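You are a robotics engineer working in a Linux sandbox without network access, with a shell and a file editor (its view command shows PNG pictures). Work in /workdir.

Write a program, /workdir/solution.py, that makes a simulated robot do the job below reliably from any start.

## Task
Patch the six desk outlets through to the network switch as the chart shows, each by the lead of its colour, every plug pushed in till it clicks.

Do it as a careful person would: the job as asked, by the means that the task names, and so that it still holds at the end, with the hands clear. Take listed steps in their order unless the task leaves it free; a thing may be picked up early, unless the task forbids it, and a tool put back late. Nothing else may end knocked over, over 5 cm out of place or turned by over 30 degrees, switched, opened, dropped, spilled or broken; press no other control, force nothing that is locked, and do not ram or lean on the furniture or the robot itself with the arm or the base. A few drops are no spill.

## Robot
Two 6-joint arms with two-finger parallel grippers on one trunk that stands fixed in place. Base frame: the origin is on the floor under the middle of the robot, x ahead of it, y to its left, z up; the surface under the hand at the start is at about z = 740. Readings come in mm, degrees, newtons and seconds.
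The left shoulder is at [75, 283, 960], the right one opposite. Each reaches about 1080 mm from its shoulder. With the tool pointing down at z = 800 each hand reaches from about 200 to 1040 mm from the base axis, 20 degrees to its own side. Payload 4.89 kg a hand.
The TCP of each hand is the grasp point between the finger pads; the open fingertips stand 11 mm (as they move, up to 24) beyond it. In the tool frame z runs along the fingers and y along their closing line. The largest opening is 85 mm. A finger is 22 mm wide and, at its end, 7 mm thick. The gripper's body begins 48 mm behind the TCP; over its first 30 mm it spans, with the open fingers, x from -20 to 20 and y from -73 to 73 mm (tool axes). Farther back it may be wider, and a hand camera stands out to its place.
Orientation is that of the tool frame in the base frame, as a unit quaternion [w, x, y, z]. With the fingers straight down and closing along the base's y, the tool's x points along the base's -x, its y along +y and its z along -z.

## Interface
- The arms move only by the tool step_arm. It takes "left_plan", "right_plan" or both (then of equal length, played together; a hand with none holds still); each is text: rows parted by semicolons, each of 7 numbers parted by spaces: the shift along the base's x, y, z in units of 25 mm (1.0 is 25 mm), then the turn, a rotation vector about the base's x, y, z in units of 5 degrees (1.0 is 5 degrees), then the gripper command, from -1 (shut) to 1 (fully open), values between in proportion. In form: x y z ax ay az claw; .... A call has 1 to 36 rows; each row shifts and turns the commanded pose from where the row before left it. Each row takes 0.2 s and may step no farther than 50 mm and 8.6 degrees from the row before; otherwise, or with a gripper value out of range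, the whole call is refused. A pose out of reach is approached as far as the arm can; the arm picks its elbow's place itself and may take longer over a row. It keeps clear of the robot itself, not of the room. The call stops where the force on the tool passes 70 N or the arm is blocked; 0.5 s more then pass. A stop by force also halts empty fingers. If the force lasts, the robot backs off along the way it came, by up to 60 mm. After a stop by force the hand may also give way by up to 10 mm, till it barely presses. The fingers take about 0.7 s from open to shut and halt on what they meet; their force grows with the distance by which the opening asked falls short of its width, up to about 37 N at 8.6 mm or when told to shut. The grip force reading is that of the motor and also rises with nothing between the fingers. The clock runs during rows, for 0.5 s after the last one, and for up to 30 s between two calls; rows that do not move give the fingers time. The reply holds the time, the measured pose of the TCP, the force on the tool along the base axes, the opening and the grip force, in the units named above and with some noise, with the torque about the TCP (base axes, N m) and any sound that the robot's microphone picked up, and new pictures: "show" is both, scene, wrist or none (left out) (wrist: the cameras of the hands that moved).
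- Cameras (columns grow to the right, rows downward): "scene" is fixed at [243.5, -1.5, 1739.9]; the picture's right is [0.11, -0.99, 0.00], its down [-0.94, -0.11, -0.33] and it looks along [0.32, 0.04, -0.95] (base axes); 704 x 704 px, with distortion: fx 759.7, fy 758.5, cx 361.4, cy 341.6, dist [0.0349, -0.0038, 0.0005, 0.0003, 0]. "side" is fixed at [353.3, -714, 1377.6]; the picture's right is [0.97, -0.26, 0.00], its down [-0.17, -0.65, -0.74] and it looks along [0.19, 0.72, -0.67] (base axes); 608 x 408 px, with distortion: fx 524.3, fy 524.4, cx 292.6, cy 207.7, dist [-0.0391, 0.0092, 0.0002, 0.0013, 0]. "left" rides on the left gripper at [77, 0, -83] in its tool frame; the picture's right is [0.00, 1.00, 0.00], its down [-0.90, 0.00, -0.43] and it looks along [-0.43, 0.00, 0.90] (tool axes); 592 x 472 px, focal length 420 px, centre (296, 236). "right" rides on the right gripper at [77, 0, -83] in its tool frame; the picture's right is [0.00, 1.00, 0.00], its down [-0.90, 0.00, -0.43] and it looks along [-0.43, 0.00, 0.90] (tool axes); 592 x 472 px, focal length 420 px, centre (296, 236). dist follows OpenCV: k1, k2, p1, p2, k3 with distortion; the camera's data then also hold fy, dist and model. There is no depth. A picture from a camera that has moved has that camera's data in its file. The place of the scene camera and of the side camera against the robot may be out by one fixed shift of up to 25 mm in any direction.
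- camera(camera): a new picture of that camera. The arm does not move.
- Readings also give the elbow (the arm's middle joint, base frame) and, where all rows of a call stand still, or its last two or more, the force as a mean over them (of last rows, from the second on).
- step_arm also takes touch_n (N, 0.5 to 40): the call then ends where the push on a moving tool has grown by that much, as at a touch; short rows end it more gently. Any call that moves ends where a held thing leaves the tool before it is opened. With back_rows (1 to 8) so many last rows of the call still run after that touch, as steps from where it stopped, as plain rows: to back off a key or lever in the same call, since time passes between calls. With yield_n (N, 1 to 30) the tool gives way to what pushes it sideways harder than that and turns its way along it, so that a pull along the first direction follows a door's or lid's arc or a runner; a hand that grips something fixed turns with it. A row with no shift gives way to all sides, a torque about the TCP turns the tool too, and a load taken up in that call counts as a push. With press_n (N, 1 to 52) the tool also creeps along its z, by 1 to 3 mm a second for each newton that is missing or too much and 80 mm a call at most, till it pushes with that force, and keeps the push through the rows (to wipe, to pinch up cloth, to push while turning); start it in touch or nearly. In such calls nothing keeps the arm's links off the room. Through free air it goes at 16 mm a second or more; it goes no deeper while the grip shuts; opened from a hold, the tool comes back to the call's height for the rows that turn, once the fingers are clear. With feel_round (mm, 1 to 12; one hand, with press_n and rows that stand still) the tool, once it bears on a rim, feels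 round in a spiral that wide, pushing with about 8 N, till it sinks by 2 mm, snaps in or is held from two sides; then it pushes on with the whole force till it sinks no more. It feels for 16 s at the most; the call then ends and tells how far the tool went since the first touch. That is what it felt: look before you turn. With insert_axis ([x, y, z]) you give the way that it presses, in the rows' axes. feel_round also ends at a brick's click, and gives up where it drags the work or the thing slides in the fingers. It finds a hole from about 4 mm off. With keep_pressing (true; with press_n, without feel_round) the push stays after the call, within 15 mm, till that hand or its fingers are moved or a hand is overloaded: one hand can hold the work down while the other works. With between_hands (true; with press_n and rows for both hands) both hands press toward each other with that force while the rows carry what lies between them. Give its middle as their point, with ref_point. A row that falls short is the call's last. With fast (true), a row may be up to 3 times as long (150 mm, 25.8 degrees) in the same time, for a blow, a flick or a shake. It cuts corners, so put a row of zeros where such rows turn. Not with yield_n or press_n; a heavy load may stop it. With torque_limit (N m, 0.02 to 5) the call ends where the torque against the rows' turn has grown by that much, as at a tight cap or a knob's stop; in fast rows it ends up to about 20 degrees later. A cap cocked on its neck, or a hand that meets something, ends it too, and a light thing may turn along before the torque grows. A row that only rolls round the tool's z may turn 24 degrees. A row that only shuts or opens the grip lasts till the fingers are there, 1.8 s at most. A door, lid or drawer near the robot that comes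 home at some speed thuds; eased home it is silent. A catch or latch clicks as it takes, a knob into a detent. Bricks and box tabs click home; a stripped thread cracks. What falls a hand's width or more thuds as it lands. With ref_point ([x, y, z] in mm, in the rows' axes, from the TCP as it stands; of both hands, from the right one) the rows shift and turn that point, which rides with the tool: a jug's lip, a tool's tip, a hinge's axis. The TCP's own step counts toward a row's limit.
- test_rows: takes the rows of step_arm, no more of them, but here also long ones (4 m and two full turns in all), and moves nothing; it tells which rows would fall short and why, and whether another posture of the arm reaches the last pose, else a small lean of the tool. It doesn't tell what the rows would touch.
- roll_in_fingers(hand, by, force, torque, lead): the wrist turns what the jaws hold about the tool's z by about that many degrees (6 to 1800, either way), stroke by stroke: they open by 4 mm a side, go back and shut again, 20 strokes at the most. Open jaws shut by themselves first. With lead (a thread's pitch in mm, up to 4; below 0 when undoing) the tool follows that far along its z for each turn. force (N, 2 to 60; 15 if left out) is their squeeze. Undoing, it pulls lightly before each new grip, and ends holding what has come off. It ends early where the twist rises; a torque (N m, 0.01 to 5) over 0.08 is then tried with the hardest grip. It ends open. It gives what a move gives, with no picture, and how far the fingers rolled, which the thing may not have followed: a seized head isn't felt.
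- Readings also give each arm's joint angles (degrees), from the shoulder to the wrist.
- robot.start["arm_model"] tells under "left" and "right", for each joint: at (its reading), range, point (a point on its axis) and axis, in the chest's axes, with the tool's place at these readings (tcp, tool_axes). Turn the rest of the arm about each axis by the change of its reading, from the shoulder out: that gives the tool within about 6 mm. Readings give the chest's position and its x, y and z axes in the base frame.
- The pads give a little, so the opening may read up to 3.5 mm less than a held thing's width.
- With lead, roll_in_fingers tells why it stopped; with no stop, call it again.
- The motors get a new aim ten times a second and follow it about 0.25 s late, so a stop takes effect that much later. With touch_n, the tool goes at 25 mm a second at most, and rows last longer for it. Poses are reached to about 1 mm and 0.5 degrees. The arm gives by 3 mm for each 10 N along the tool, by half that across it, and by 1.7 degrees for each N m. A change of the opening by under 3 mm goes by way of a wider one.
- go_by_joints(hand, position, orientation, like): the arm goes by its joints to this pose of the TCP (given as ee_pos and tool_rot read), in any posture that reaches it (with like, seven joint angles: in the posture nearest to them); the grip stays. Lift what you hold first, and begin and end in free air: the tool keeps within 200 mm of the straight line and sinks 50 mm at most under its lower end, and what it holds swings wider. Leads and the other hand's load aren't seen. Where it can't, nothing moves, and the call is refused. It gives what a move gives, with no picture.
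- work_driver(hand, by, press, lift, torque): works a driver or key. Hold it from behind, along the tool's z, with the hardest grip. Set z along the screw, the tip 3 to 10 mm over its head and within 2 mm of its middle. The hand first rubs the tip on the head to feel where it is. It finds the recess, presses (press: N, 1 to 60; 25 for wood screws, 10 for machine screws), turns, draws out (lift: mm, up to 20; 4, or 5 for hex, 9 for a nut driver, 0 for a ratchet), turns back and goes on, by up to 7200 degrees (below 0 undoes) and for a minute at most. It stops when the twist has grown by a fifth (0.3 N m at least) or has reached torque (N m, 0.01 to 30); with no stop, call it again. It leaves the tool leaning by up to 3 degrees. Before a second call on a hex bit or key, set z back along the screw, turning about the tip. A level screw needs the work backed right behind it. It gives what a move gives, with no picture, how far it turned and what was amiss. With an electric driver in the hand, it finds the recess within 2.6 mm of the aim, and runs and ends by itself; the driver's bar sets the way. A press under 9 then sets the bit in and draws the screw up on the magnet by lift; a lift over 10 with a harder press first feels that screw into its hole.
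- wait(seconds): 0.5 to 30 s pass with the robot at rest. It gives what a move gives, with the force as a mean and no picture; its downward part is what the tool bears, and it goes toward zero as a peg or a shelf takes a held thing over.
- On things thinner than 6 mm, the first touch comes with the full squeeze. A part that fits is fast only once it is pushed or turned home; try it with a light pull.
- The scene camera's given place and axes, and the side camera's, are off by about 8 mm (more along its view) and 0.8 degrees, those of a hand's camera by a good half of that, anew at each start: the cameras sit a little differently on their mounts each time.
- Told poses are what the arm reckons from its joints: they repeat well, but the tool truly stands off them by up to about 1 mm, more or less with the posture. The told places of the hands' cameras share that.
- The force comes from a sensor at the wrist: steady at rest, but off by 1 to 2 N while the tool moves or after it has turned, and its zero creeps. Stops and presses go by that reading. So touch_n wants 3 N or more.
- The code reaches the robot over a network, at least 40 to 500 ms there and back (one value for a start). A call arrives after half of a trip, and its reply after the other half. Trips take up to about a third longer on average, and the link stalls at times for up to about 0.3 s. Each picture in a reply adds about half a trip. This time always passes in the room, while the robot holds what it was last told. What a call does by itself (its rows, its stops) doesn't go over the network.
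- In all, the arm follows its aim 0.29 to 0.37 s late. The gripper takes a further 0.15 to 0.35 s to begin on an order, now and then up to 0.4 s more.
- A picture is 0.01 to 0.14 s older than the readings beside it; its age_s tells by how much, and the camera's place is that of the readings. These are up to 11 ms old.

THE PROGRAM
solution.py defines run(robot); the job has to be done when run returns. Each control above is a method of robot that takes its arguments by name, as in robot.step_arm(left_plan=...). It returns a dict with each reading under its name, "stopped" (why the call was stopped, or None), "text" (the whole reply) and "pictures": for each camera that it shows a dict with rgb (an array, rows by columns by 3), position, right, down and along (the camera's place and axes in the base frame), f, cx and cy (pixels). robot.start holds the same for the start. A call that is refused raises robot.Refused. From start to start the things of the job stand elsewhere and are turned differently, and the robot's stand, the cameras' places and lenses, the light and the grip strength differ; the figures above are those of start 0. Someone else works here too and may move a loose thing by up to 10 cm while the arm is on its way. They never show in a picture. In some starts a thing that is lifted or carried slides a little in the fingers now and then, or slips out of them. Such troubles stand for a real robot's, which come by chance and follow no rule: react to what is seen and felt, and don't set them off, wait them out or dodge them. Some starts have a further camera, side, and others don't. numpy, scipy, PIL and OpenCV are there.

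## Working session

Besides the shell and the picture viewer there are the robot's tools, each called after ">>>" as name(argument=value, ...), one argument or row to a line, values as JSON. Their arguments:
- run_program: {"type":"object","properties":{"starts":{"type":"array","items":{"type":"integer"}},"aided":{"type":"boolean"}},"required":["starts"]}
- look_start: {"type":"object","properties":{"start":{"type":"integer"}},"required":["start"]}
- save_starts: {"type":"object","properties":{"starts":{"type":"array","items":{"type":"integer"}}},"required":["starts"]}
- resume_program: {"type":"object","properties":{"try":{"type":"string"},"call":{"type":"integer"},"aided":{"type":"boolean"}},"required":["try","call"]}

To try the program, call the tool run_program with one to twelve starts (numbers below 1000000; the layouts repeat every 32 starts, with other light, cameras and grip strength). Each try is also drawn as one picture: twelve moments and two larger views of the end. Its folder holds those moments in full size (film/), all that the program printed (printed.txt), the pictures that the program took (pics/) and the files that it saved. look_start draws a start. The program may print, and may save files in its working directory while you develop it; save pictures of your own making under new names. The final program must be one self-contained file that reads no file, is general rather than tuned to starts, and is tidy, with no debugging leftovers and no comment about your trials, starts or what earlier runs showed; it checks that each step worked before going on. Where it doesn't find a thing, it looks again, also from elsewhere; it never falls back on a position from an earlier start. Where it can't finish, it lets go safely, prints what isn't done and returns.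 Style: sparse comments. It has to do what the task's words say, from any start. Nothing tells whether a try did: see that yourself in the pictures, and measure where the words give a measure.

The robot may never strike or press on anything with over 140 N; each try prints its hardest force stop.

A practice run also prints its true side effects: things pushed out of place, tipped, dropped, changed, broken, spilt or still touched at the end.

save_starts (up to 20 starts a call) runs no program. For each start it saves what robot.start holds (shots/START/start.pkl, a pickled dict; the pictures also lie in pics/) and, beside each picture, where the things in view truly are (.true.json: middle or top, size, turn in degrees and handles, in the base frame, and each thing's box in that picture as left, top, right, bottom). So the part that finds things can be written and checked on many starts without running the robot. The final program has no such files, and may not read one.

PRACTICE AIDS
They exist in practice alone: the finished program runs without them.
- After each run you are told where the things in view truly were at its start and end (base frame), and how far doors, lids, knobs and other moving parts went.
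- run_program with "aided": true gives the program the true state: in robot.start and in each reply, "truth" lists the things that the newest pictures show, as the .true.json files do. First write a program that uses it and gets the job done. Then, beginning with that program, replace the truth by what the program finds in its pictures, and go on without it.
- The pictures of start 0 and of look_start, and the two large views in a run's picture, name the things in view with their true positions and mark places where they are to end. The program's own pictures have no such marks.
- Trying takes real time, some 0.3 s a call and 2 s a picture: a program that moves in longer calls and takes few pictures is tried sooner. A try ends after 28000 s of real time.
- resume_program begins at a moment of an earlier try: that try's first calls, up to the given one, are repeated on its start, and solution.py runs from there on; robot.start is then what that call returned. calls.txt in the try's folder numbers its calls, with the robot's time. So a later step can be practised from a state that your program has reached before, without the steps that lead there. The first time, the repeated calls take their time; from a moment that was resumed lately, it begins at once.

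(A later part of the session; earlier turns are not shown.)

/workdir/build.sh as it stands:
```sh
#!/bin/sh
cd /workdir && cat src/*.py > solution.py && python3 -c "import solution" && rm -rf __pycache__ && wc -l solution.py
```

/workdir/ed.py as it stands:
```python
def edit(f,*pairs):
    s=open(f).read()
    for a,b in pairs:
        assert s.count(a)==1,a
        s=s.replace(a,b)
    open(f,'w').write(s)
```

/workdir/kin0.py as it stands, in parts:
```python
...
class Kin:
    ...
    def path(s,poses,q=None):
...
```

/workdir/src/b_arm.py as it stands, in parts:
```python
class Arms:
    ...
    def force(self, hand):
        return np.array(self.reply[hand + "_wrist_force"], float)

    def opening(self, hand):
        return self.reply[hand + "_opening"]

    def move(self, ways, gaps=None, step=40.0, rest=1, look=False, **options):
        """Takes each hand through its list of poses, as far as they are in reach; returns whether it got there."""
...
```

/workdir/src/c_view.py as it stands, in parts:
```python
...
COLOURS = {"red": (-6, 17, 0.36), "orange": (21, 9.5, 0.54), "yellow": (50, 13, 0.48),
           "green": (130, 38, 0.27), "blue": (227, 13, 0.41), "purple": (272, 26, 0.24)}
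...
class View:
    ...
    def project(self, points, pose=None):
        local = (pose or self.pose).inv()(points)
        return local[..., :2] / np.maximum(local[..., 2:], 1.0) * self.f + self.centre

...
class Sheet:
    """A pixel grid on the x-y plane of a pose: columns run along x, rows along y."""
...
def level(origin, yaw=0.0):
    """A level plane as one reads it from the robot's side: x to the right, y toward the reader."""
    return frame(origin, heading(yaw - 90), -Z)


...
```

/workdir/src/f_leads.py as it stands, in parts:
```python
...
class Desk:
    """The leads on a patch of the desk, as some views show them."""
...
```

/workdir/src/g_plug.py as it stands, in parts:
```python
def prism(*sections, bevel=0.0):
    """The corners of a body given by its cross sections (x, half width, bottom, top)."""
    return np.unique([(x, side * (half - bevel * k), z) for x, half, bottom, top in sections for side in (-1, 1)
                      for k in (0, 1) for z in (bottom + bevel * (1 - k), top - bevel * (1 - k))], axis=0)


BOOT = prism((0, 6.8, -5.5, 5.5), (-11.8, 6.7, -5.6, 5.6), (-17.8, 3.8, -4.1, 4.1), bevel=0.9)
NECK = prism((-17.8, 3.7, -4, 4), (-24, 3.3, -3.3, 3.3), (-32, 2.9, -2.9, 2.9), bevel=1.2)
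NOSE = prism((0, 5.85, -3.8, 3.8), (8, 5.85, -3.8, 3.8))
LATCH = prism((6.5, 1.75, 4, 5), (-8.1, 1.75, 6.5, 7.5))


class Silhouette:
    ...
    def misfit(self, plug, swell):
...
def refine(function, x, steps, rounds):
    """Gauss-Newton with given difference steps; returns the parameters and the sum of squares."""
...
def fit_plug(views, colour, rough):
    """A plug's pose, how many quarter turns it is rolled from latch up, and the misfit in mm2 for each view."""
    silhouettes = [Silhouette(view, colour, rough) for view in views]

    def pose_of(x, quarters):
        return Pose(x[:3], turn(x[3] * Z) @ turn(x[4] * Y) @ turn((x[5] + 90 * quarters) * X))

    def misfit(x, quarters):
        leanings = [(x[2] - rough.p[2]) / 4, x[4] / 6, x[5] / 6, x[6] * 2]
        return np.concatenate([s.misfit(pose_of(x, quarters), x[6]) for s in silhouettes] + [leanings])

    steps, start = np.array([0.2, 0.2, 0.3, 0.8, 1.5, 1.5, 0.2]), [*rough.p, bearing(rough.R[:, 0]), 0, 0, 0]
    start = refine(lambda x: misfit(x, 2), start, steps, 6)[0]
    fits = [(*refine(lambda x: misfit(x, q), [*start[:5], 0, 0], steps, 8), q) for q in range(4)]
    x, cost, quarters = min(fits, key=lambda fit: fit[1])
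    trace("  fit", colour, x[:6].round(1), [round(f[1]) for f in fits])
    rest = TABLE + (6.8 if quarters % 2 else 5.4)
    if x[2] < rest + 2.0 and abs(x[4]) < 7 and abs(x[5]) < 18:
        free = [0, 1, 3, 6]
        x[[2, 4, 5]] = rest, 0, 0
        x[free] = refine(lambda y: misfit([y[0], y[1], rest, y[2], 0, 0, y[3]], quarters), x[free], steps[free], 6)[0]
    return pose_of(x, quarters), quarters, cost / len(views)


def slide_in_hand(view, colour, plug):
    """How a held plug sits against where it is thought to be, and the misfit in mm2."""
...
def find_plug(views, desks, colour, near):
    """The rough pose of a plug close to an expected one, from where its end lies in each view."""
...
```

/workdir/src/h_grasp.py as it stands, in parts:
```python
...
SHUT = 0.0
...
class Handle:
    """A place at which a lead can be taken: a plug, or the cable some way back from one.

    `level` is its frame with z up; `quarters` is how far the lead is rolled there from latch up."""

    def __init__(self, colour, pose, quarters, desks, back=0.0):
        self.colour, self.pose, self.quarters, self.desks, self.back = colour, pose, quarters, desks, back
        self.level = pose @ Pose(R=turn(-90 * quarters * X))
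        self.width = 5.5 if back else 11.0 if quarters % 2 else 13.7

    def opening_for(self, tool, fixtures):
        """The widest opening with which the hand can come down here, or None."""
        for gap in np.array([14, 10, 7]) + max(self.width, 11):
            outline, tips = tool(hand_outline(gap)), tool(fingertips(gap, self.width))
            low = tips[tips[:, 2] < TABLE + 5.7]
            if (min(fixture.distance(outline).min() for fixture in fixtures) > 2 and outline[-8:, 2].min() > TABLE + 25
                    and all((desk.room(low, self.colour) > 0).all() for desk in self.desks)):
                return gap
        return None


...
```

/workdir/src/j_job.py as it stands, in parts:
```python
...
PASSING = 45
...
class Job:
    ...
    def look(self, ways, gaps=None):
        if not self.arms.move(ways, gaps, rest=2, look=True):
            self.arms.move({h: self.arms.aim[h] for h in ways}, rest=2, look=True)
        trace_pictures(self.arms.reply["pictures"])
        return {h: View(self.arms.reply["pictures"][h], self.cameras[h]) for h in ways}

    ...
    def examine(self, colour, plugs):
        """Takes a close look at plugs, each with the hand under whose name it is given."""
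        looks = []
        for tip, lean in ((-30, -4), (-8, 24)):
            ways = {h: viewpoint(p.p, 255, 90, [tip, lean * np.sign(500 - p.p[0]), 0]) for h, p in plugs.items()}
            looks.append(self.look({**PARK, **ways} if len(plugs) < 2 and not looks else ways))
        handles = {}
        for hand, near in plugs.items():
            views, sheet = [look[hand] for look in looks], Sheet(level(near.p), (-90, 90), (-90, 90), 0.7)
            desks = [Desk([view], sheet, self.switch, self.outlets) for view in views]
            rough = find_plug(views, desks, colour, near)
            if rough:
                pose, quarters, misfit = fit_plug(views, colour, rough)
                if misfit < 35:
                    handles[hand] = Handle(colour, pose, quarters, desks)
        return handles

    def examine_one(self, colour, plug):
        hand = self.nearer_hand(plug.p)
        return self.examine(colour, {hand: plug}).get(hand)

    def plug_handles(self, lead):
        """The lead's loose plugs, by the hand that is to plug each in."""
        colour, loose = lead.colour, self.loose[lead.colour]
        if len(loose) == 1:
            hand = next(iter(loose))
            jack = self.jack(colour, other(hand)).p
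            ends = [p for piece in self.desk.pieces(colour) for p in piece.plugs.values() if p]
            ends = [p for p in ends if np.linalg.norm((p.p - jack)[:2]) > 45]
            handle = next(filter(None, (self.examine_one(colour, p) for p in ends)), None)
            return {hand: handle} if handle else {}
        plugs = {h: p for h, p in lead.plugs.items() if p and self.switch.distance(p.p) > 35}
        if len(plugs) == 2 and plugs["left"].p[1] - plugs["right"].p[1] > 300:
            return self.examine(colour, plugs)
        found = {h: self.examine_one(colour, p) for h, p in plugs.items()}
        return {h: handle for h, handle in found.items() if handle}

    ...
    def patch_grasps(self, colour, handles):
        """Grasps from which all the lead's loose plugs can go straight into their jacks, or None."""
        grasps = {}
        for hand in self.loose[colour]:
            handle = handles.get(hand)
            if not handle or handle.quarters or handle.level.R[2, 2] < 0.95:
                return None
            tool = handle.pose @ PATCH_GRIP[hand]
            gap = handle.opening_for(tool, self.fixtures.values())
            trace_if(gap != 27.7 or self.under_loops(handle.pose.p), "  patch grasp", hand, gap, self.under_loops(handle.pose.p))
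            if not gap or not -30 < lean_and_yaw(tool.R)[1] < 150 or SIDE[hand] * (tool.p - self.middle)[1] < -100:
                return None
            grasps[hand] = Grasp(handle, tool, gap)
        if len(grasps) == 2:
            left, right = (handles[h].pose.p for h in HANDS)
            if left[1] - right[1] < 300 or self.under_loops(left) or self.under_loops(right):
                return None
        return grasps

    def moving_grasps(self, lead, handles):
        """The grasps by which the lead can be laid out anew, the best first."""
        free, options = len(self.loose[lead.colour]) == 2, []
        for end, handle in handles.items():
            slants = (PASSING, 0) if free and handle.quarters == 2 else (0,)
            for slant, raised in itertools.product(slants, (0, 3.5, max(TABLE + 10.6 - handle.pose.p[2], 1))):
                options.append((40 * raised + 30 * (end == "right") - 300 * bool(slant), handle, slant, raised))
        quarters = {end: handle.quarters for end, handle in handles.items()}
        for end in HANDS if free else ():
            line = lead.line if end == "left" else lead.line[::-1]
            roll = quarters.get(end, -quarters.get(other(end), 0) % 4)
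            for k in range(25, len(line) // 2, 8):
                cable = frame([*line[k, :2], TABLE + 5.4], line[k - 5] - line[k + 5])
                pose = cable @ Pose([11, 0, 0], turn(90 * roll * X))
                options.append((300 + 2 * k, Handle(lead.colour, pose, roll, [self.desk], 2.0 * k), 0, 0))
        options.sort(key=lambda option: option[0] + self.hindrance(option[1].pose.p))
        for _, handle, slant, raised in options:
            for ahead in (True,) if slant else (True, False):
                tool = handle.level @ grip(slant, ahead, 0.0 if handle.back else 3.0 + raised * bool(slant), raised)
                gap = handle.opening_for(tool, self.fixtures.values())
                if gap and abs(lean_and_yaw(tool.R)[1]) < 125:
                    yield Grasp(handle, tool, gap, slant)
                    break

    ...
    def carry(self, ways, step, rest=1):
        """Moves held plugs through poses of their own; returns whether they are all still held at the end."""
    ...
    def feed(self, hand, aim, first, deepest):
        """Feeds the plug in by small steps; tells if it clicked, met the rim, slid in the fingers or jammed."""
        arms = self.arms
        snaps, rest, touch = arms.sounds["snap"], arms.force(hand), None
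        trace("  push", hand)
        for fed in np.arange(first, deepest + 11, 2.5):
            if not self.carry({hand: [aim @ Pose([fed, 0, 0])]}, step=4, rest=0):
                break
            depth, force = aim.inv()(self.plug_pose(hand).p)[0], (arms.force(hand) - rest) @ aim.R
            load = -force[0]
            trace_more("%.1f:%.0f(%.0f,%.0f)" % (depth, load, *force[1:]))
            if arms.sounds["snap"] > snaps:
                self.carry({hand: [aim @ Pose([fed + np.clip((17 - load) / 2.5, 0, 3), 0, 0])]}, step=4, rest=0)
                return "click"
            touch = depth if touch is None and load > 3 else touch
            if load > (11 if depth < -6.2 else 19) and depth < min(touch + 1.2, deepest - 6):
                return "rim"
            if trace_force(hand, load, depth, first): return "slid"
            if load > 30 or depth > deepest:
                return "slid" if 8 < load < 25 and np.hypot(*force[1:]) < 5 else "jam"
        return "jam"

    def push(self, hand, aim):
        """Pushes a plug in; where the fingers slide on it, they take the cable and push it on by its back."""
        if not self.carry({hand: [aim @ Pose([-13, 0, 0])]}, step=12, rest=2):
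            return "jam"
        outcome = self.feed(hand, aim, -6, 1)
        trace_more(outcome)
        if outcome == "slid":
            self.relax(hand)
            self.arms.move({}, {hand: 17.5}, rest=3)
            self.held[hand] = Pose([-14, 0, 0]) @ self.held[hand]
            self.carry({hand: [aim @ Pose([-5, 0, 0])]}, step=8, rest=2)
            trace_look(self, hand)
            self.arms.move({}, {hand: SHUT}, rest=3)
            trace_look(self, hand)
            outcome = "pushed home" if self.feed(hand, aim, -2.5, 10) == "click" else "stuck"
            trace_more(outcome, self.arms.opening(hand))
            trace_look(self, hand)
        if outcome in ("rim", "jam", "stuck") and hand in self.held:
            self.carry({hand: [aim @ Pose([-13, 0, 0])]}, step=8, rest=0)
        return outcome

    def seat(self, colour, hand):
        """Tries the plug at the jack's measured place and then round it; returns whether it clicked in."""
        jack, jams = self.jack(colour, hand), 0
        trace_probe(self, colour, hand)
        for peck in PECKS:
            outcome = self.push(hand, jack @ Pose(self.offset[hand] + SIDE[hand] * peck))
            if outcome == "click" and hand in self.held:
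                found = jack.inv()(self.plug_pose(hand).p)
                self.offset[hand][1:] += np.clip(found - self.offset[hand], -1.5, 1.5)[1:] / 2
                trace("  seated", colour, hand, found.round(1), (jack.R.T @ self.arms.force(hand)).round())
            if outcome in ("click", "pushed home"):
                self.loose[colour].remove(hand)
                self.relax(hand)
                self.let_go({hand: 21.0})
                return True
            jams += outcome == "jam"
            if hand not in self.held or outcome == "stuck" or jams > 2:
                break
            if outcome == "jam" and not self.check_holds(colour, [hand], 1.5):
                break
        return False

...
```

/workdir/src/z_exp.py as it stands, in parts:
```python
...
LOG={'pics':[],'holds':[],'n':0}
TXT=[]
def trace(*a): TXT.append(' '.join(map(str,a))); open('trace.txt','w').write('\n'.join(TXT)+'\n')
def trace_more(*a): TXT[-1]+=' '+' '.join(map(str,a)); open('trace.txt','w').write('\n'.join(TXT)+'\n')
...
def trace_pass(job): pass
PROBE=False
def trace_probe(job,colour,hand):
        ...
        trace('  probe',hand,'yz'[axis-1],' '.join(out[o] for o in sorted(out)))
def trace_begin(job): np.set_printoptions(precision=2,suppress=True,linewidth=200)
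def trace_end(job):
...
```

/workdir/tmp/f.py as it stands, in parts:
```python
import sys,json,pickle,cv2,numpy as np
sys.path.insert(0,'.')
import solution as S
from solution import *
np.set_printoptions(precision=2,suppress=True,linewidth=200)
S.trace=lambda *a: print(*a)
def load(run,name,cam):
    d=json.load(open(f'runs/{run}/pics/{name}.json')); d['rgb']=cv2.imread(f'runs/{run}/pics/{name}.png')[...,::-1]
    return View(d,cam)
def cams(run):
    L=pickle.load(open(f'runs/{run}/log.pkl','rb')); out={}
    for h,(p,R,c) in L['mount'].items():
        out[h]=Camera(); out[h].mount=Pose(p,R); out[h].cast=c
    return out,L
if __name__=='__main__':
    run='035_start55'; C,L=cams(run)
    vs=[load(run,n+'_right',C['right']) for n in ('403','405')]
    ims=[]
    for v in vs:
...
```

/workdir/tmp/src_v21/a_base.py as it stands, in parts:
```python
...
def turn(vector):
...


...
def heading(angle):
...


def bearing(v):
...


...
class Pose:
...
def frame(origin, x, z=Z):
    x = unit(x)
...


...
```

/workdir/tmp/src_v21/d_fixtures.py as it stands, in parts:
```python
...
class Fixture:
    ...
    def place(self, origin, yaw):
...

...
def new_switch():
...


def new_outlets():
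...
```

View /workdir/tmp/a.png

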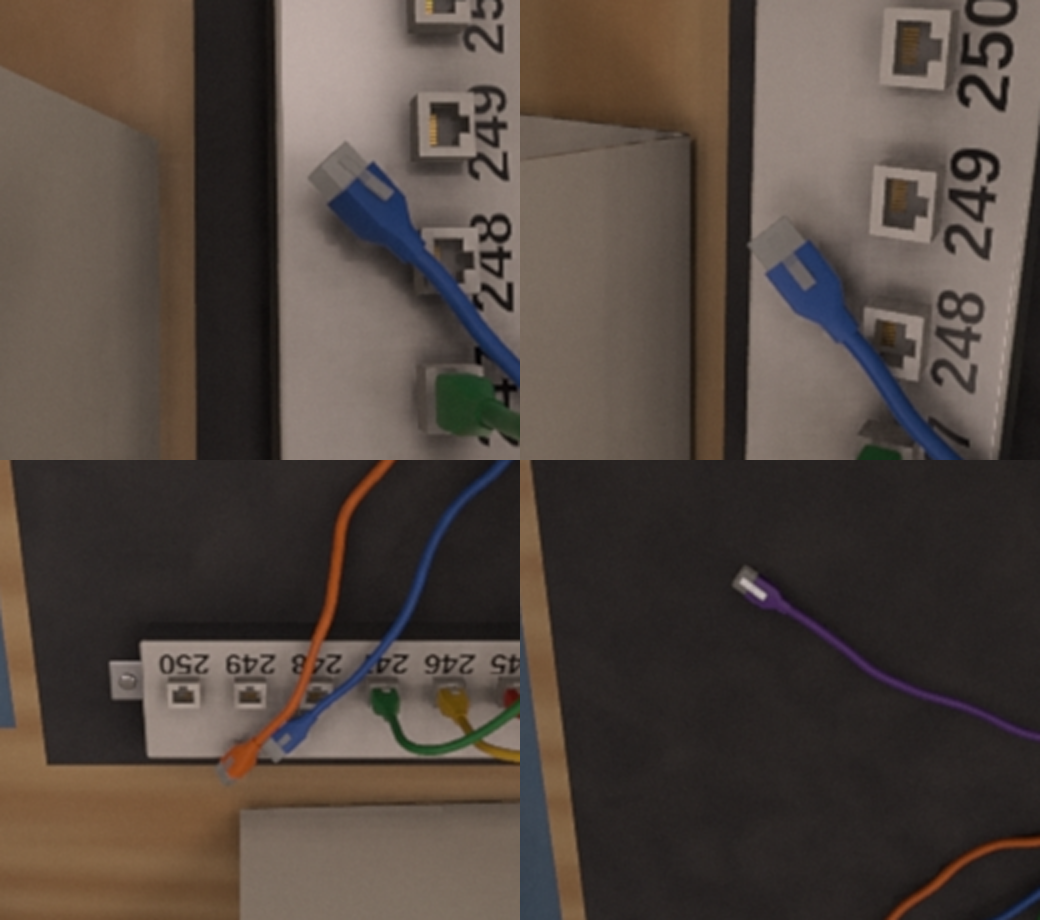

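```bash
cd /workdir && cat > tmp/h.py <<'E'
import sys,time; sys.path.insert(0,'tmp')
from f import *
CASES=[('036_start81',('1536','1538'),'blue',[825,-222,744],-35),('036_start81',('1569','1571'),'blue',[825,-222,744],-35),('036_start81',('1762','1764'),'orange',[845,-250,744],-35),('036_start81',('1786','1789'),'orange',[845,-250,744],-35),('035_start55',('403','405'),'orange',[895,-243,744],-20)]
def case(run,names,colour,p,hd):
    C,L=cams(run); sw,ou=new_switch(),new_outlets(); sw.place(*L['fix']['left']); ou.place(*L['fix']['right'])
    vs=[load(run,n+'_right',C['right']) for n in names]
    near=frame(p,heading(hd)); sheet=Sheet(level(near.p),(-90,90),(-90,90),0.7)
    desks=[Desk([v],sheet,sw,ou) for v in vs]
    return vs,desks,find_plug(vs,desks,colour,near)
if __name__=='__main__':
  rows=[]
  for c in CASES:
    vs,desks,rough=case(*c); print(c[2],'rough',rough.p,bearing(rough.R[:,0])); t=time.time()
    pose,q,m=fit_plug(vs,c[2],rough); print('   ->',pose.p,q,round(m),'t %.1f'%(time.time()-t))
    ims=[]
    for v in vs:
        im=np.clip(v.rgb[...,::-1]*1.3,0,255).astype(np.uint8).copy(); im=cv2.resize(im,None,fx=3,fy=3)
        for P,col in ((pose,(0,255,0)),(rough,(255,255,255))):
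            for part in (BOOT,NECK,LATCH)[:3 if P is pose else 1]:
                cv2.polylines(im,[cv2.convexHull(((v.project(P(part))+.5)*3).astype(np.int32))],True,col,1)
        u,w=(v.project(rough([-10,0,0]))*3).astype(int); ims.append(im[w-110:w+110,u-110:u+110])
    rows.append(np.vstack(ims))
  cv2.imwrite('tmp/a.png',np.hstack(rows))
E
OMP_NUM_THREADS=1 python3 tmp/h.py
```

```text
blue rough [ 809.52 -219.41  777.01] -44.59445998955181
  fit blue [ 810.7 -218.2  777.9  -35.9   14.6    5.9] [183, 161, 166, 132]
   -> [ 810.69 -218.2   777.89] 3 66 t 0.2
blue rough [ 809.87 -219.56  783.96] -41.58831872797308
  fit blue [ 809.4 -221.7  783.3  -46.6   -1.7   26.1] [47, 113, 95, 124]
   -> [ 809.4  -221.67  783.27] 0 24 t 0.3
orange rough [ 830.03 -245.02  781.46] -28.575818240925404
  fit orange [ 828.8 -245.8  775.1  -31.5   14.5   -6.3] [155, 94, 87, 90]
   -> [ 828.76 -245.78  775.08] 2 43 t 0.3
orange rough [ 830.19 -245.01  781.45] -28.779476639636925
  fit orange [ 829.  -245.7  775.2  -31.6   14.9   -7.5] [153, 93, 86, 86]
   -> [ 828.95 -245.74  775.22] 2 43 t 0.3
orange rough [ 880.94 -243.15  778.29] -17.639985327319998
  fit orange [ 880.9 -243.4  772.2  -18.4   10.     0.3] [193, 136, 134, 118]
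   -> [ 880.94 -243.38  772.18] 3 59 t 0.3
```

View /workdir/tmp/a.png

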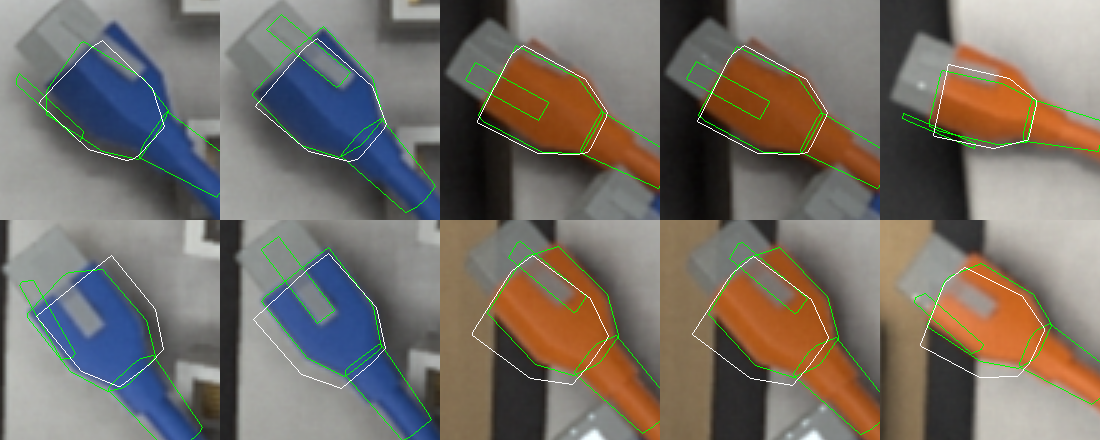

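```bash
cd /workdir && python3 - <<'E'
from ed import edit
edit('src/g_plug.py',
("leanings = [(x[2] - rough.p[2]) / 4, x[4] / 6, x[5] / 6, x[6] * 2]","leanings = [(x[2] - rough.p[2]) / 4, *2 * np.arcsinh(x[4:6] / 12), x[6] * 2]"),
('''    steps, start = np.array([0.2, 0.2, 0.3, 0.8, 1.5, 1.5, 0.2]), [*rough.p, bearing(rough.R[:, 0]), 0, 0, 0]
    start = refine(lambda x: misfit(x, 2), start, steps, 6)[0]
    fits = [(*refine(lambda x: misfit(x, q), [*start[:5], 0, 0], steps, 8), q) for q in range(4)]
''','''    def fit(start, quarters, rounds):
        return (*refine(lambda x: misfit(x, quarters), start, steps, rounds), quarters)

    steps, yaw = np.array([0.2, 0.2, 0.3, 0.8, 1.5, 1.5, 0.2]), bearing(rough.R[:, 0])
    start = fit([*rough.p, yaw, 0, 0, 0], 2, 6)[0]
    fits = [fit([*start[:5], 0, 0], q, 8) for q in range(4)]
    if min(cost for _, cost, _ in fits) > GOOD_FIT * len(views):
        fits += [fit([*rough.p + rise * Z, yaw, 0, roll, 0], q, 14)
                 for q, roll, rise in itertools.product(range(4), (-28, 28), (0, 6))]
'''),
("key=lambda fit: fit[1])\n    trace(\"  fit\"","key=lambda found: found[1])\n    trace(\"  fit\""),
("[round(f[1]) for f in fits]","[round(f[1]) for f in fits[:4]], *[quarters, round(cost)] * (len(fits) > 4)"),
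("LATCH = prism((6.5, 1.75, 4, 5), (-8.1, 1.75, 6.5, 7.5))\n","LATCH = prism((6.5, 1.75, 4, 5), (-8.1, 1.75, 6.5, 7.5))\nGOOD_FIT, POOR_FIT = 35, 80\n"),
)
E
./build.sh; OMP_NUM_THREADS=1 python3 tmp/h.py
```

```text
1409 solution.py
blue rough [ 809.52 -219.41  777.01] -44.59445998955181Traceback (most recent call last):
  File "/workdir/tmp/h.py", line 14, in <module>
    pose,q,m=fit_plug(vs,c[2],rough); print('   ->',pose.p,q,round(m),'t %.1f'%(time.time()-t))
             ~~~~~~~~^^^^^^^^^^^^^^^
  File "/workdir/solution.py", line 696, in fit_plug
    start = fit([*rough.p, yaw, 0, 0, 0], 2, 6)[0]
            ~~~^^^^^^^^^^^^^^^^^^^^^^^^^^^^^^^^
  File "/workdir/solution.py", line 693, in fit
    return (*refine(lambda x: misfit(x, quarters), start, steps, rounds), quarters)
             ~~~~~~^^^^^^^^^^^^^^^^^^^^^^^^^^^^^^^^^^^^^^^^^^^^^^^^^^^^^
  File "/workdir/solution.py", line 669, in refine
    x, now = np.array(x, float), function(x)
                                 ~~~~~~~~^^^
  File "/workdir/solution.py", line 693, in <lambda>
    return (*refine(lambda x: misfit(x, quarters), start, steps, rounds), quarters)
                              ~~~~~~^^^^^^^^^^^^^
  File "/workdir/solution.py", line 689, in misfit
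    leanings = [(x[2] - rough.p[2]) / 4, *2 * np.arcsinh(x[4:6] / 12), x[6] * 2]
                                                         ~~~~~~~^~~~
TypeError: unsupported operand type(s) for /: 'list' and 'int'
```

View /workdir/tmp/a.png

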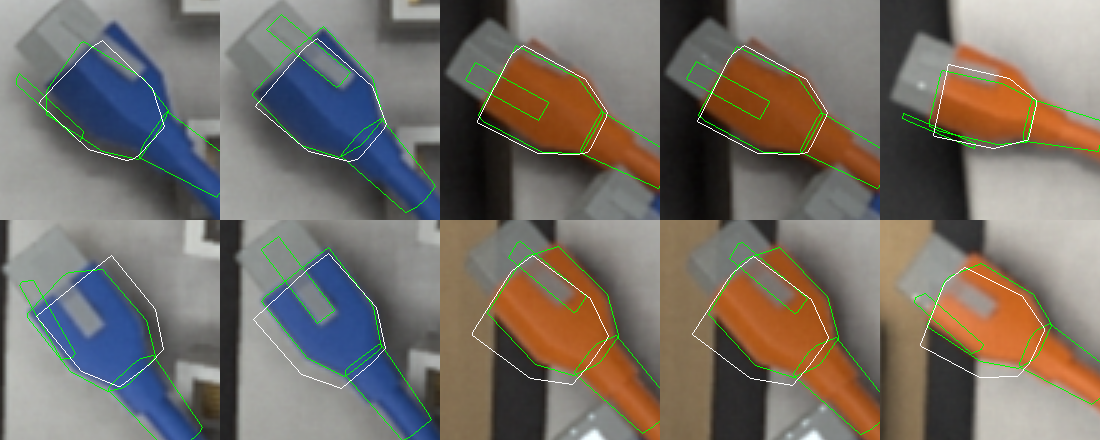

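```bash
cd /workdir && python3 - <<'E'
from ed import edit
edit('src/g_plug.py',
("*2 * np.arcsinh(x[4:6] / 12), x[6] * 2]","2 * np.arcsinh(x[4] / 12), 2 * np.arcsinh(x[5] / 12), x[6] * 2]"),
)
E
./build.sh; OMP_NUM_THREADS=1 python3 tmp/h.py
```

```text
1409 solution.py
blue rough [ 809.52 -219.41  777.01] -44.59445998955181
  fit blue [ 809.3 -221.6  783.6  -46.3   -1.9   29.4] [173, 160, 164, 131] 0 41
   -> [ 809.28 -221.58  783.63] 0 20 t 1.2
blue rough [ 809.87 -219.56  783.96] -41.58831872797308
  fit blue [ 809.5 -221.5  783.4  -46.1   -1.7   29.5] [38, 110, 91, 123]
   -> [ 809.53 -221.53  783.45] 0 19 t 0.2
orange rough [ 830.03 -245.02  781.46] -28.575818240925404
  fit orange [ 828.6 -245.9  775.3  -32.    14.4  -21.4] [155, 95, 86, 90] 3 80
   -> [ 828.56 -245.94  775.26] 3 40 t 1.1
orange rough [ 830.19 -245.01  781.45] -28.779476639636925
  fit orange [ 828.8 -245.9  775.4  -32.    14.6  -19.9] [152, 93, 84, 86] 3 80
   -> [ 828.81 -245.87  775.4 ] 3 40 t 1.1
orange rough [ 880.94 -243.15  778.29] -17.639985327319998
  fit orange [ 880.1 -246.2  777.5  -25.6   -0.9   37.5] [193, 143, 144, 122] 0 48
   -> [ 880.07 -246.22  777.46] 0 24 t 1.6
```

View /workdir/tmp/a.png

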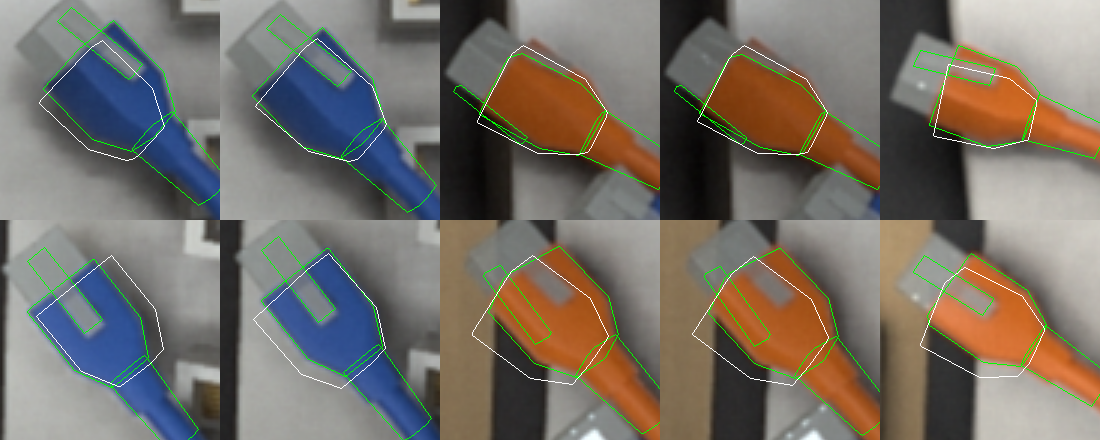

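```bash
cd /workdir && python3 - <<'E'
from ed import edit
edit('src/g_plug.py',
('''        fits += [fit([*rough.p + rise * Z, yaw, 0, roll, 0], q, 14)
                 for q, roll, rise in itertools.product(range(4), (-28, 28), (0, 6))]
''','''        places = start[:5], [*rough.p, yaw, 0], [*rough.p + 6 * Z, yaw, 0]
        fits += [fit([*place, roll, 0], q, 14) for place, q, roll in itertools.product(places, range(4), (-30, 30))]
'''))
edit('src/h_grasp.py',
('''    `level` is its frame with z up; `quarters` is how far the lead is rolled there from latch up."""

    def __init__(self, colour, pose, quarters, desks, back=0.0):
        self.colour, self.pose, self.quarters, self.desks, self.back = colour, pose, quarters, desks, back
        self.level = pose @ Pose(R=turn(-90 * quarters * X))
        self.width = 5.5 if back else 11.0 if quarters % 2 else 13.7
''','''    `level` is its frame with z up; `quarters` is how far the lead is rolled there from latch up."""

    def __init__(self, colour, pose, quarters, desks, back=0.0, misfit=0.0):
        self.colour, self.pose, self.quarters, self.desks, self.back = colour, pose, quarters, desks, back
        self.misfit, self.sure = misfit, misfit < GOOD_FIT
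        self.level = frame(pose.p, pose.R[:, 0])
        self.width = 5.5 if back else 11.0 if quarters % 2 and self.sure else 13.7
'''))
edit('src/j_job.py',
('''                if misfit < 35:
                    handles[hand] = Handle(colour, pose, quarters, desks)''','''                if misfit < POOR_FIT:
                    handles[hand] = Handle(colour, pose, quarters, desks, misfit=misfit)'''),
('''            handle = next(filter(None, (self.examine_one(colour, p) for p in ends)), None)
            return {hand: handle} if handle else {}
''','''            found = [handle for handle in (self.examine_one(colour, p) for p in ends) if handle]
            return {hand: min(found, key=lambda handle: handle.misfit)} if found else {}
'''),
("if not handle or handle.quarters or handle.level.R[2, 2] < 0.95:","if not handle or not handle.sure or handle.quarters or handle.pose.R[2, 2] < 0.95:"),
('''            slants = (PASSING, 0) if free and handle.quarters == 2 else (0,)
''','''            slants = (PASSING, 0) if free and handle.sure and handle.quarters == 2 else (0,)
'''),
('''                options.append((40 * raised + 30 * (end == "right") - 300 * bool(slant), handle, slant, raised))
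        quarters = {end: handle.quarters for end, handle in handles.items()}
''','''                cost = 40 * raised + 30 * (end == "right") - 300 * bool(slant) + 700 * (not handle.sure)
                options.append((cost, handle, slant, raised))
        quarters = {end: handle.quarters for end, handle in handles.items() if handle.sure}
'''),
("    def push(self, hand, aim):","    def push(self, colour, hand, aim):"),
("self.push(hand, jack @","self.push(colour, hand, jack @"),
("        trace_more(outcome)\n","        trace_more(outcome)\n        trace_slid(self, colour, hand, outcome)\n"),
)
s=open('src/z_exp.py').read()
a=s.index('PROBE=False'); b=s.index('def trace_begin')
s=s[:a]+'''PROBE=True
def trace_probe(job,colour,hand):
    if not PROBE or hand=='left' or job.history[colour].count('patched'): return
    jack=job.jack(colour,hand)
    for z in {'red':[],'yellow':[-1.2],'green':[-1.2,-2],'blue':[3.5],'orange':[-1.2,-1.5,-2],'purple':[]}[colour]:
        aim=jack@Pose([0,0,z])
        for d,st in ((-12.5,12),(-1,3.5),(-12.5,12)):
            if hand in job.held: job.carry({hand:[aim@Pose([d,0,0])]},step=st,rest=0)
def trace_slid(job,colour,hand,outcome):
    if outcome in ('slid','jam') and hand in job.held:
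        view=job.look({hand:job.arms.aim[hand]})[hand]
        slide_in_hand(view,colour,job.jack(colour,hand)@Pose(job.offset[hand]+[-3,0,0])); TXT[-1]=TXT[-1].replace('in hand','in jack')+' pic %d'%len(LOG['pics'])
'''+s[b:]
open('src/z_exp.py','w').write(s)
E
./build.sh; OMP_NUM_THREADS=1 python3 tmp/h.py | grep -v rough
```

```text
1407 solution.py
  fit blue [ 809.3 -221.6  783.7  -46.3   -1.9   29.4] [173, 160, 164, 131] 0 41
   -> [ 809.28 -221.58  783.65] 0 20 t 2.2
  fit blue [ 809.5 -221.5  783.4  -46.1   -1.7   29.5] [38, 110, 91, 123]
   -> [ 809.53 -221.53  783.45] 0 19 t 0.5
  fit orange [ 828.5 -246.5  776.6  -33.    11.6   56.6] [155, 95, 86, 90] 0 68
   -> [ 828.52 -246.5   776.58] 0 34 t 2.1
  fit orange [ 828.8 -246.5  776.8  -33.4   11.3   56.6] [152, 93, 84, 86] 0 68
   -> [ 828.76 -246.55  776.81] 0 34 t 2.0
  fit orange [ 880.1 -246.2  777.6  -25.7   -1.4   37.4] [193, 143, 144, 122] 0 48
   -> [ 880.1  -246.25  777.57] 0 24 t 2.0
```

>>> run_program(
  starts=[37,55,81,76],
)

```text
start 37: the program ran to its end; ended at 860 s after 465 calls; force stops 0; side effects: none; picture: runs/037_start37/film.png
truly, at the start (base frame, mm): patch lead middle [724.0, -74.0, 744.0]; patch plug middle [758.0, 189.0, 745.0], turned 173.0 degrees; patch plug middle [674.0, -333.0, 746.0], turned -21.0 degrees; patch lead middle [521.0, -148.0, 743.0]; patch plug middle [523.0, 117.0, 745.0], turned 180.0 degrees; patch plug middle [521.0, -413.0, 745.0], turned 0.0 degrees; patch lead middle [792.0, -72.0, 743.0]; patch plug middle [823.0, 190.0, 745.0], turned -180.0 degrees; patch plug middle [739.0, -330.0, 745.0], turned -9.0 degrees; patch lead middle [775.0, -199.0, 744.0]; patch plug middle [775.0, 66.0, 745.0], turned 178.0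 degrees; patch plug middle [782.0, -464.0, 745.0], turned 0.0 degrees; patch lead middle [702.0, -172.0, 743.0]; patch plug middle [711.0, 93.0, 745.0], turned 178.0 degrees; patch plug middle [693.0, -436.0, 745.0], turned -4.0 degrees; patch lead middle [624.0, -199.0, 743.0]
truly, at the end (base frame, mm): patch lead middle [738.0, -61.0, 786.0]; patch plug middle [833.0, -197.0, 787.0], turned -90.0 degrees; patch plug middle [797.0, 65.0, 787.0], turned 89.0 degrees; patch lead middle [754.0, -50.0, 795.0]; patch plug middle [797.0, 116.0, 787.0], turned 90.0 degrees; patch plug middle [833.0, -232.0, 787.0], turned -91.0 degrees; patch lead middle [734.0, -137.0, 789.0]; patch plug middle [833.0, -267.0, 788.0], turned -90.0 degrees; patch plug middle [797.0, -14.0, 787.0], turned 93.0 degrees; patch lead middle [747.0, -130.0, 799.0]; patch plug middle [833.0, -302.0, 787.0], turned -90.0 degrees; patch plug middle [797.0, 39.0, 787.0], turned 87.0 degrees; patch lead middle [730.0, -194.0, 787.0]; patch plug middle [833.0, -337.0, 787.0], turned -90.0 degrees; patch plug middle [797.0, -66.0, 787.0], turned 90.0 degrees; patch lead middle [758.0, -175.0, 809.0]
The orange plug sits badly in the right hand, and is to be taken anew.
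The orange plug did not go into its outlet, and is to be taken anew.
All six leads are patched, and every plug has clicked in.
END t=860 {'snap': 12, 'pop': 0} {}

start 55: the program ran to its end; ended at 850 s after 469 calls; force stops 0; side effects: none; picture: runs/037_start55/film.png
truly, at the start (base frame, mm): patch lead middle [783.0, -138.0, 745.0]; patch plug middle [895.0, -135.0, 748.0], turned 5.0 degrees; patch plug middle [717.0, -358.0, 747.0], turned -7.0 degrees; patch lead middle [552.0, 20.0, 743.0]; patch plug middle [551.0, 285.0, 745.0], turned -180.0 degrees; patch plug middle [553.0, -245.0, 745.0], turned 0.0 degrees; patch lead middle [768.0, -3.0, 743.0]; patch plug middle [777.0, 261.0, 745.0], turned 179.0 degrees; patch plug middle [760.0, -268.0, 745.0], turned -2.0 degrees; patch lead middle [658.0, -23.0, 743.0]; patch plug middle [670.0, 241.0, 745.0], turned 177.0 degrees; patch plug middle [646.0, -288.0, 745.0], turned -3.0 degrees; patch lead middle [714.0, 27.0, 743.0]; patch plug middle [718.0, 292.0, 745.0], turned -179.0 degrees; patch plug middle [678.0, -234.0, 745.0], turned -14.0 degrees; patch lead middle [521.0, -98.0, 743.0]
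truly, at the end (base frame, mm): patch lead middle [731.0, 40.0, 788.0]; patch plug middle [797.0, 164.0, 787.0], turned 88.0 degrees; patch plug middle [833.0, -97.0, 787.0], turned -90.0 degrees; patch lead middle [758.0, 42.0, 800.0]; patch plug middle [834.0, -132.0, 787.0], turned -90.0 degrees; patch plug middle [797.0, 216.0, 787.0], turned 91.0 degrees; patch lead middle [729.0, -41.0, 787.0]; patch plug middle [833.0, -167.0, 787.0], turned -90.0 degrees; patch plug middle [797.0, 85.0, 787.0], turned 94.0 degrees; patch lead middle [752.0, -29.0, 805.0]; patch plug middle [797.0, 139.0, 787.0], turned 87.0 degrees; patch plug middle [833.0, -202.0, 787.0], turned -90.0 degrees; patch lead middle [732.0, -103.0, 794.0]; patch plug middle [797.0, 34.0, 787.0], turned 90.0 degrees; patch plug middle [833.0, -237.0, 787.0], turned -91.0 degrees; patch lead middle [762.0, -83.0, 814.0]
The lead slipped out of the right hand.
The lead slipped out of the left hand.
The orange plug sits badly in the right hand, and is to be taken anew.
The orange plug did not go into its outlet, and is to be taken anew.
All six leads are patched, and every plug has clicked in.
END t=850 {'snap': 12, 'pop': 0} {}

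start 81: the program ran to its end; ended at 741 s after 435 calls; force stops 0; side effects: none; picture: runs/037_start81/film.png
truly, at the start (base frame, mm): patch lead middle [631.0, -38.0, 743.0]; patch plug middle [631.0, 227.0, 745.0], turned -180.0 degrees; patch plug middle [631.0, -303.0, 745.0], turned 0.0 degrees; patch lead middle [485.0, -72.0, 743.0]; patch plug middle [491.0, 194.0, 745.0], turned 179.0 degrees; patch plug middle [481.0, -336.0, 745.0], turned -1.0 degrees; patch lead middle [728.0, -28.0, 743.0]; patch plug middle [740.0, 237.0, 745.0], turned 178.0 degrees; patch plug middle [716.0, -293.0, 745.0], turned -3.0 degrees; patch lead middle [588.0, -93.0, 743.0]; patch plug middle [598.0, 172.0, 745.0], turned 178.0 degrees; patch plug middle [578.0, -358.0, 745.0], turned -1.0 degrees; patch lead middle [689.0, -99.0, 743.0]; patch plug middle [732.0, 162.0, 750.0], turned 172.0 degrees; patch plug middle [642.0, -360.0, 745.0], turned -10.0 degrees; patch lead middle [513.0, 1.0, 744.0]
truly, at the end (base frame, mm): patch lead middle [688.0, 37.0, 794.0]; patch plug middle [747.0, 164.0, 787.0], turned 89.0 degrees; patch plug middle [784.0, -97.0, 787.0], turned -90.0 degrees; patch lead middle [711.0, 43.0, 800.0]; patch plug middle [783.0, -132.0, 787.0], turned -90.0 degrees; patch plug middle [747.0, 216.0, 787.0], turned 91.0 degrees; patch lead middle [692.0, -42.0, 792.0]; patch plug middle [784.0, -167.0, 787.0], turned -90.0 degrees; patch plug middle [747.0, 85.0, 787.0], turned 93.0 degrees; patch lead middle [699.0, -32.0, 799.0]; patch plug middle [783.0, -203.0, 787.0], turned -89.0 degrees; patch plug middle [747.0, 138.0, 787.0], turned 88.0 degrees; patch lead middle [682.0, -95.0, 789.0]; patch plug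 middle [783.0, -238.0, 787.0], turned -89.0 degrees; patch plug middle [747.0, 34.0, 787.0], turned 90.0 degrees; patch lead middle [713.0, -82.0, 810.0]
The yellow plug did not go into its outlet, and is to be taken anew.
All six leads are patched, and every plug has clicked in.
END t=741 {'snap': 12, 'pop': 0} {}

start 76: the program ran to its end; ended at 789 s after 409 calls; force stops 0; side effects: none; picture: runs/037_start76/film.png
truly, at the start (base frame, mm): patch lead middle [537.0, -42.0, 743.0]; patch plug middle [581.0, 219.0, 745.0], turned 173.0 degrees; patch plug middle [488.0, -302.0, 745.0], turned -11.0 degrees; patch lead middle [508.0, 93.0, 744.0]; patch plug middle [539.0, 355.0, 745.0], turned 172.0 degrees; patch plug middle [444.0, -161.0, 746.0], turned -23.0 degrees; patch lead middle [682.0, -1.0, 743.0]; patch plug middle [685.0, 264.0, 745.0], turned 180.0 degrees; patch plug middle [681.0, -266.0, 745.0], turned -1.0 degrees; patch lead middle [557.0, -29.0, 744.0]; patch plug middle [531.0, 235.0, 745.0], turned -172.0 degrees; patch plug middle [565.0, -294.0, 745.0], turned 0.0 degrees; patch lead middle [607.0, 49.0, 743.0]; patch plug middle [589.0, 313.0, 745.0], turned -176.0 degrees; patch plug middle [624.0, -215.0, 745.0], turned 4.0 degrees; patch lead middle [484.0, 10.0, 745.0]
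truly, at the end (base frame, mm): patch lead middle [645.0, 92.0, 785.0]; patch plug middle [734.0, -47.0, 787.0], turned -91.0 degrees; patch plug middle [697.0, 214.0, 787.0], turned 89.0 degrees; patch lead middle [655.0, 99.0, 793.0]; patch plug middle [697.0, 266.0, 787.0], turned 90.0 degrees; patch plug middle [734.0, -82.0, 787.0], turned -90.0 degrees; patch lead middle [636.0, 10.0, 789.0]; patch plug middle [734.0, -117.0, 787.0], turned -90.0 degrees; patch plug middle [697.0, 136.0, 787.0], turned 92.0 degrees; patch lead middle [646.0, 21.0, 798.0]; patch plug middle [697.0, 188.0, 787.0], turned 88.0 degrees; patch plug middle [733.0, -152.0, 787.0], turned -90.0 degrees; patch lead middle [640.0, -50.0, 791.0]; patch plug middle [697.0, 84.0, 787.0], turned 90.0 degrees; patch plug middle [734.0, -187.0, 787.0], turned -90.0 degrees; patch lead middle [661.0, -32.0, 811.0]
The lead slipped out of the left hand.
The purple plug sits badly in the left hand, and is to be taken anew.
All six leads are patched, and every plug has clicked in.
END t=789 {'snap': 12, 'pop': 0} {}
```

```bash
cd /workdir && for s in 37 55 81 76; do echo "== $s"; grep -E -A3 "slid|jam|rim" runs/037_start$s/trace.txt | grep -E "slid|jam|rim|in jack|stuck|home" | sed -E 's/([0-9])\((-?[0-9]+),(-?[0-9]+)\)/\1(\3)/g' | cut -c1-170; done
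```

```text
== 37
  push right -6.6:2(0) -6.2:6(1) -5.4:9(4) -4.4:12(6) -2.8:14(9) -0.1:14(8) 2.4:15(10) jam
  in jack [ 0.6  0.1 -0.6 -1.1  0.2] 123 pic 58
  push right -7.5:3(-0) -6.6:6(0) -6.2:8(1) -5.0:11(2) -3.8:14(4) -2.5:17(4) 0.8:15(4) 2.1:17(4) slid
  in jack [-0.1 -0.4  1.1 -0.5  0.3] 42 pic 66
  push right -4.8:3(-0) -4.5:6(0) -4.1:10(2) -3.8:15(3) 0.2:14(3) pushed home 4.8
  push right -7.6:2(0) -6.4:5(-0) -6.0:9(0) -4.6:12(2) -4.1:14(3) -2.6:18(4) 1.3:15(2) slid
  in jack [ 0.4  0.1 -0.9  0.  -1.2] 104 pic 78
  push right -4.4:3(-0) -3.9:6(0) -3.3:10(1) -2.5:13(1) pushed home 4.8
== 55
  push right -7.6:3(0) -7.3:6(1) -6.4:10(4) -5.4:12(6) -4.6:16(8) -2.0:15(8) 0.5:15(8) 2.4:16(9) jam
  in jack [-1.1  0.4  0.   4.5 -0.3] 133 pic 70
== 81
  push right -8.1:4(1) -7.9:8(1) -7.2:11(3) rim
  push right -7.9:4(0) -7.6:8(1) -7.2:12(2) rim
  push right -7.1:2(0) -6.9:6(1) -6.8:10(3) -5.5:13(6) -3.9:15(9) -2.6:18(12) -1.0:18(15) -0.1:22(16) jam
  in jack [ 1.2  0.2  0.2 -8.3 -0.3] 204 pic 22
  push right -6.1:1(-0) -5.7:4(0) -5.4:7(0) -5.3:11(0) -4.2:13(-1) -2.2:15(4) -0.5:17(1) -0.5:21(1) jam
  in jack [ 0.6  0.3  2.  -5.6 -0.3] 203 pic 24
  push right -5.8:-0(-0) -4.1:1(-0) -2.8:4(2) -2.6:8(4) -2.5:12(4) -2.1:15(5) -2.0:21(5) -1.6:25(7) jam
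  in jack [  2.    0.5  -0.9 -11.5  -1. ] 193 pic 26
  push right -8.4:5(1) -8.3:9(1) -8.2:12(1) rim
== 76
  push right -8.0:4(-1) -7.9:9(-0) -7.7:13(-0) rim
  push right -8.0:4(1) -7.8:8(0) -7.7:13(0) rim
```

```bash
cd /workdir && python3 - <<'E'
from ed import edit
edit('src/j_job.py',
("    def push(self, colour, hand, aim):","    def push(self, hand, aim):"),
("self.push(colour, hand, jack @","self.push(hand, jack @"),
("        trace_slid(self, colour, hand, outcome)\n",""),
("np.hypot(*force[1:]) < 5 else","np.hypot(*force[1:]) < 5.5 else"),
)
s=open('src/z_exp.py').read()
a=s.index('PROBE=True'); b=s.index('def trace_begin')
s=s[:a]+'''PROBE=True
def trace_probe(job,colour,hand):
    if not PROBE or job.history[colour].count('patched'): return
    k=(list(COLOURS).index(colour)+int(job.switch.pose.p[1]/7))%6
    if hand!=['right','right','left','right',None,'right'][k]: return
    job.carry({hand:[job.jack(colour,hand)@Pose([[-12,-30,-20,-18,0,-45][k],[2,0,0,-3,0,8][k],[4,0,0,-4,0,10][k]])]},step=12,rest=1)
    job.arms.move({},{hand:24.0},rest=4); job.arms.move({},{hand:SHUT},rest=4); trace('  DROPPED',colour,hand,job.arms.opening(hand))
    if job.arms.opening(hand)>2:
        job.arms.move({},{hand:24.0},rest=4); job.arms.move({hand:job.arms.aim[hand]@Pose([0,0,-25])},step=10); job.arms.move({},{hand:SHUT},rest=4)
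'''+s[b:]
open('src/z_exp.py','w').write(s)
E
./build.sh
```

```text
1403 solution.py
```

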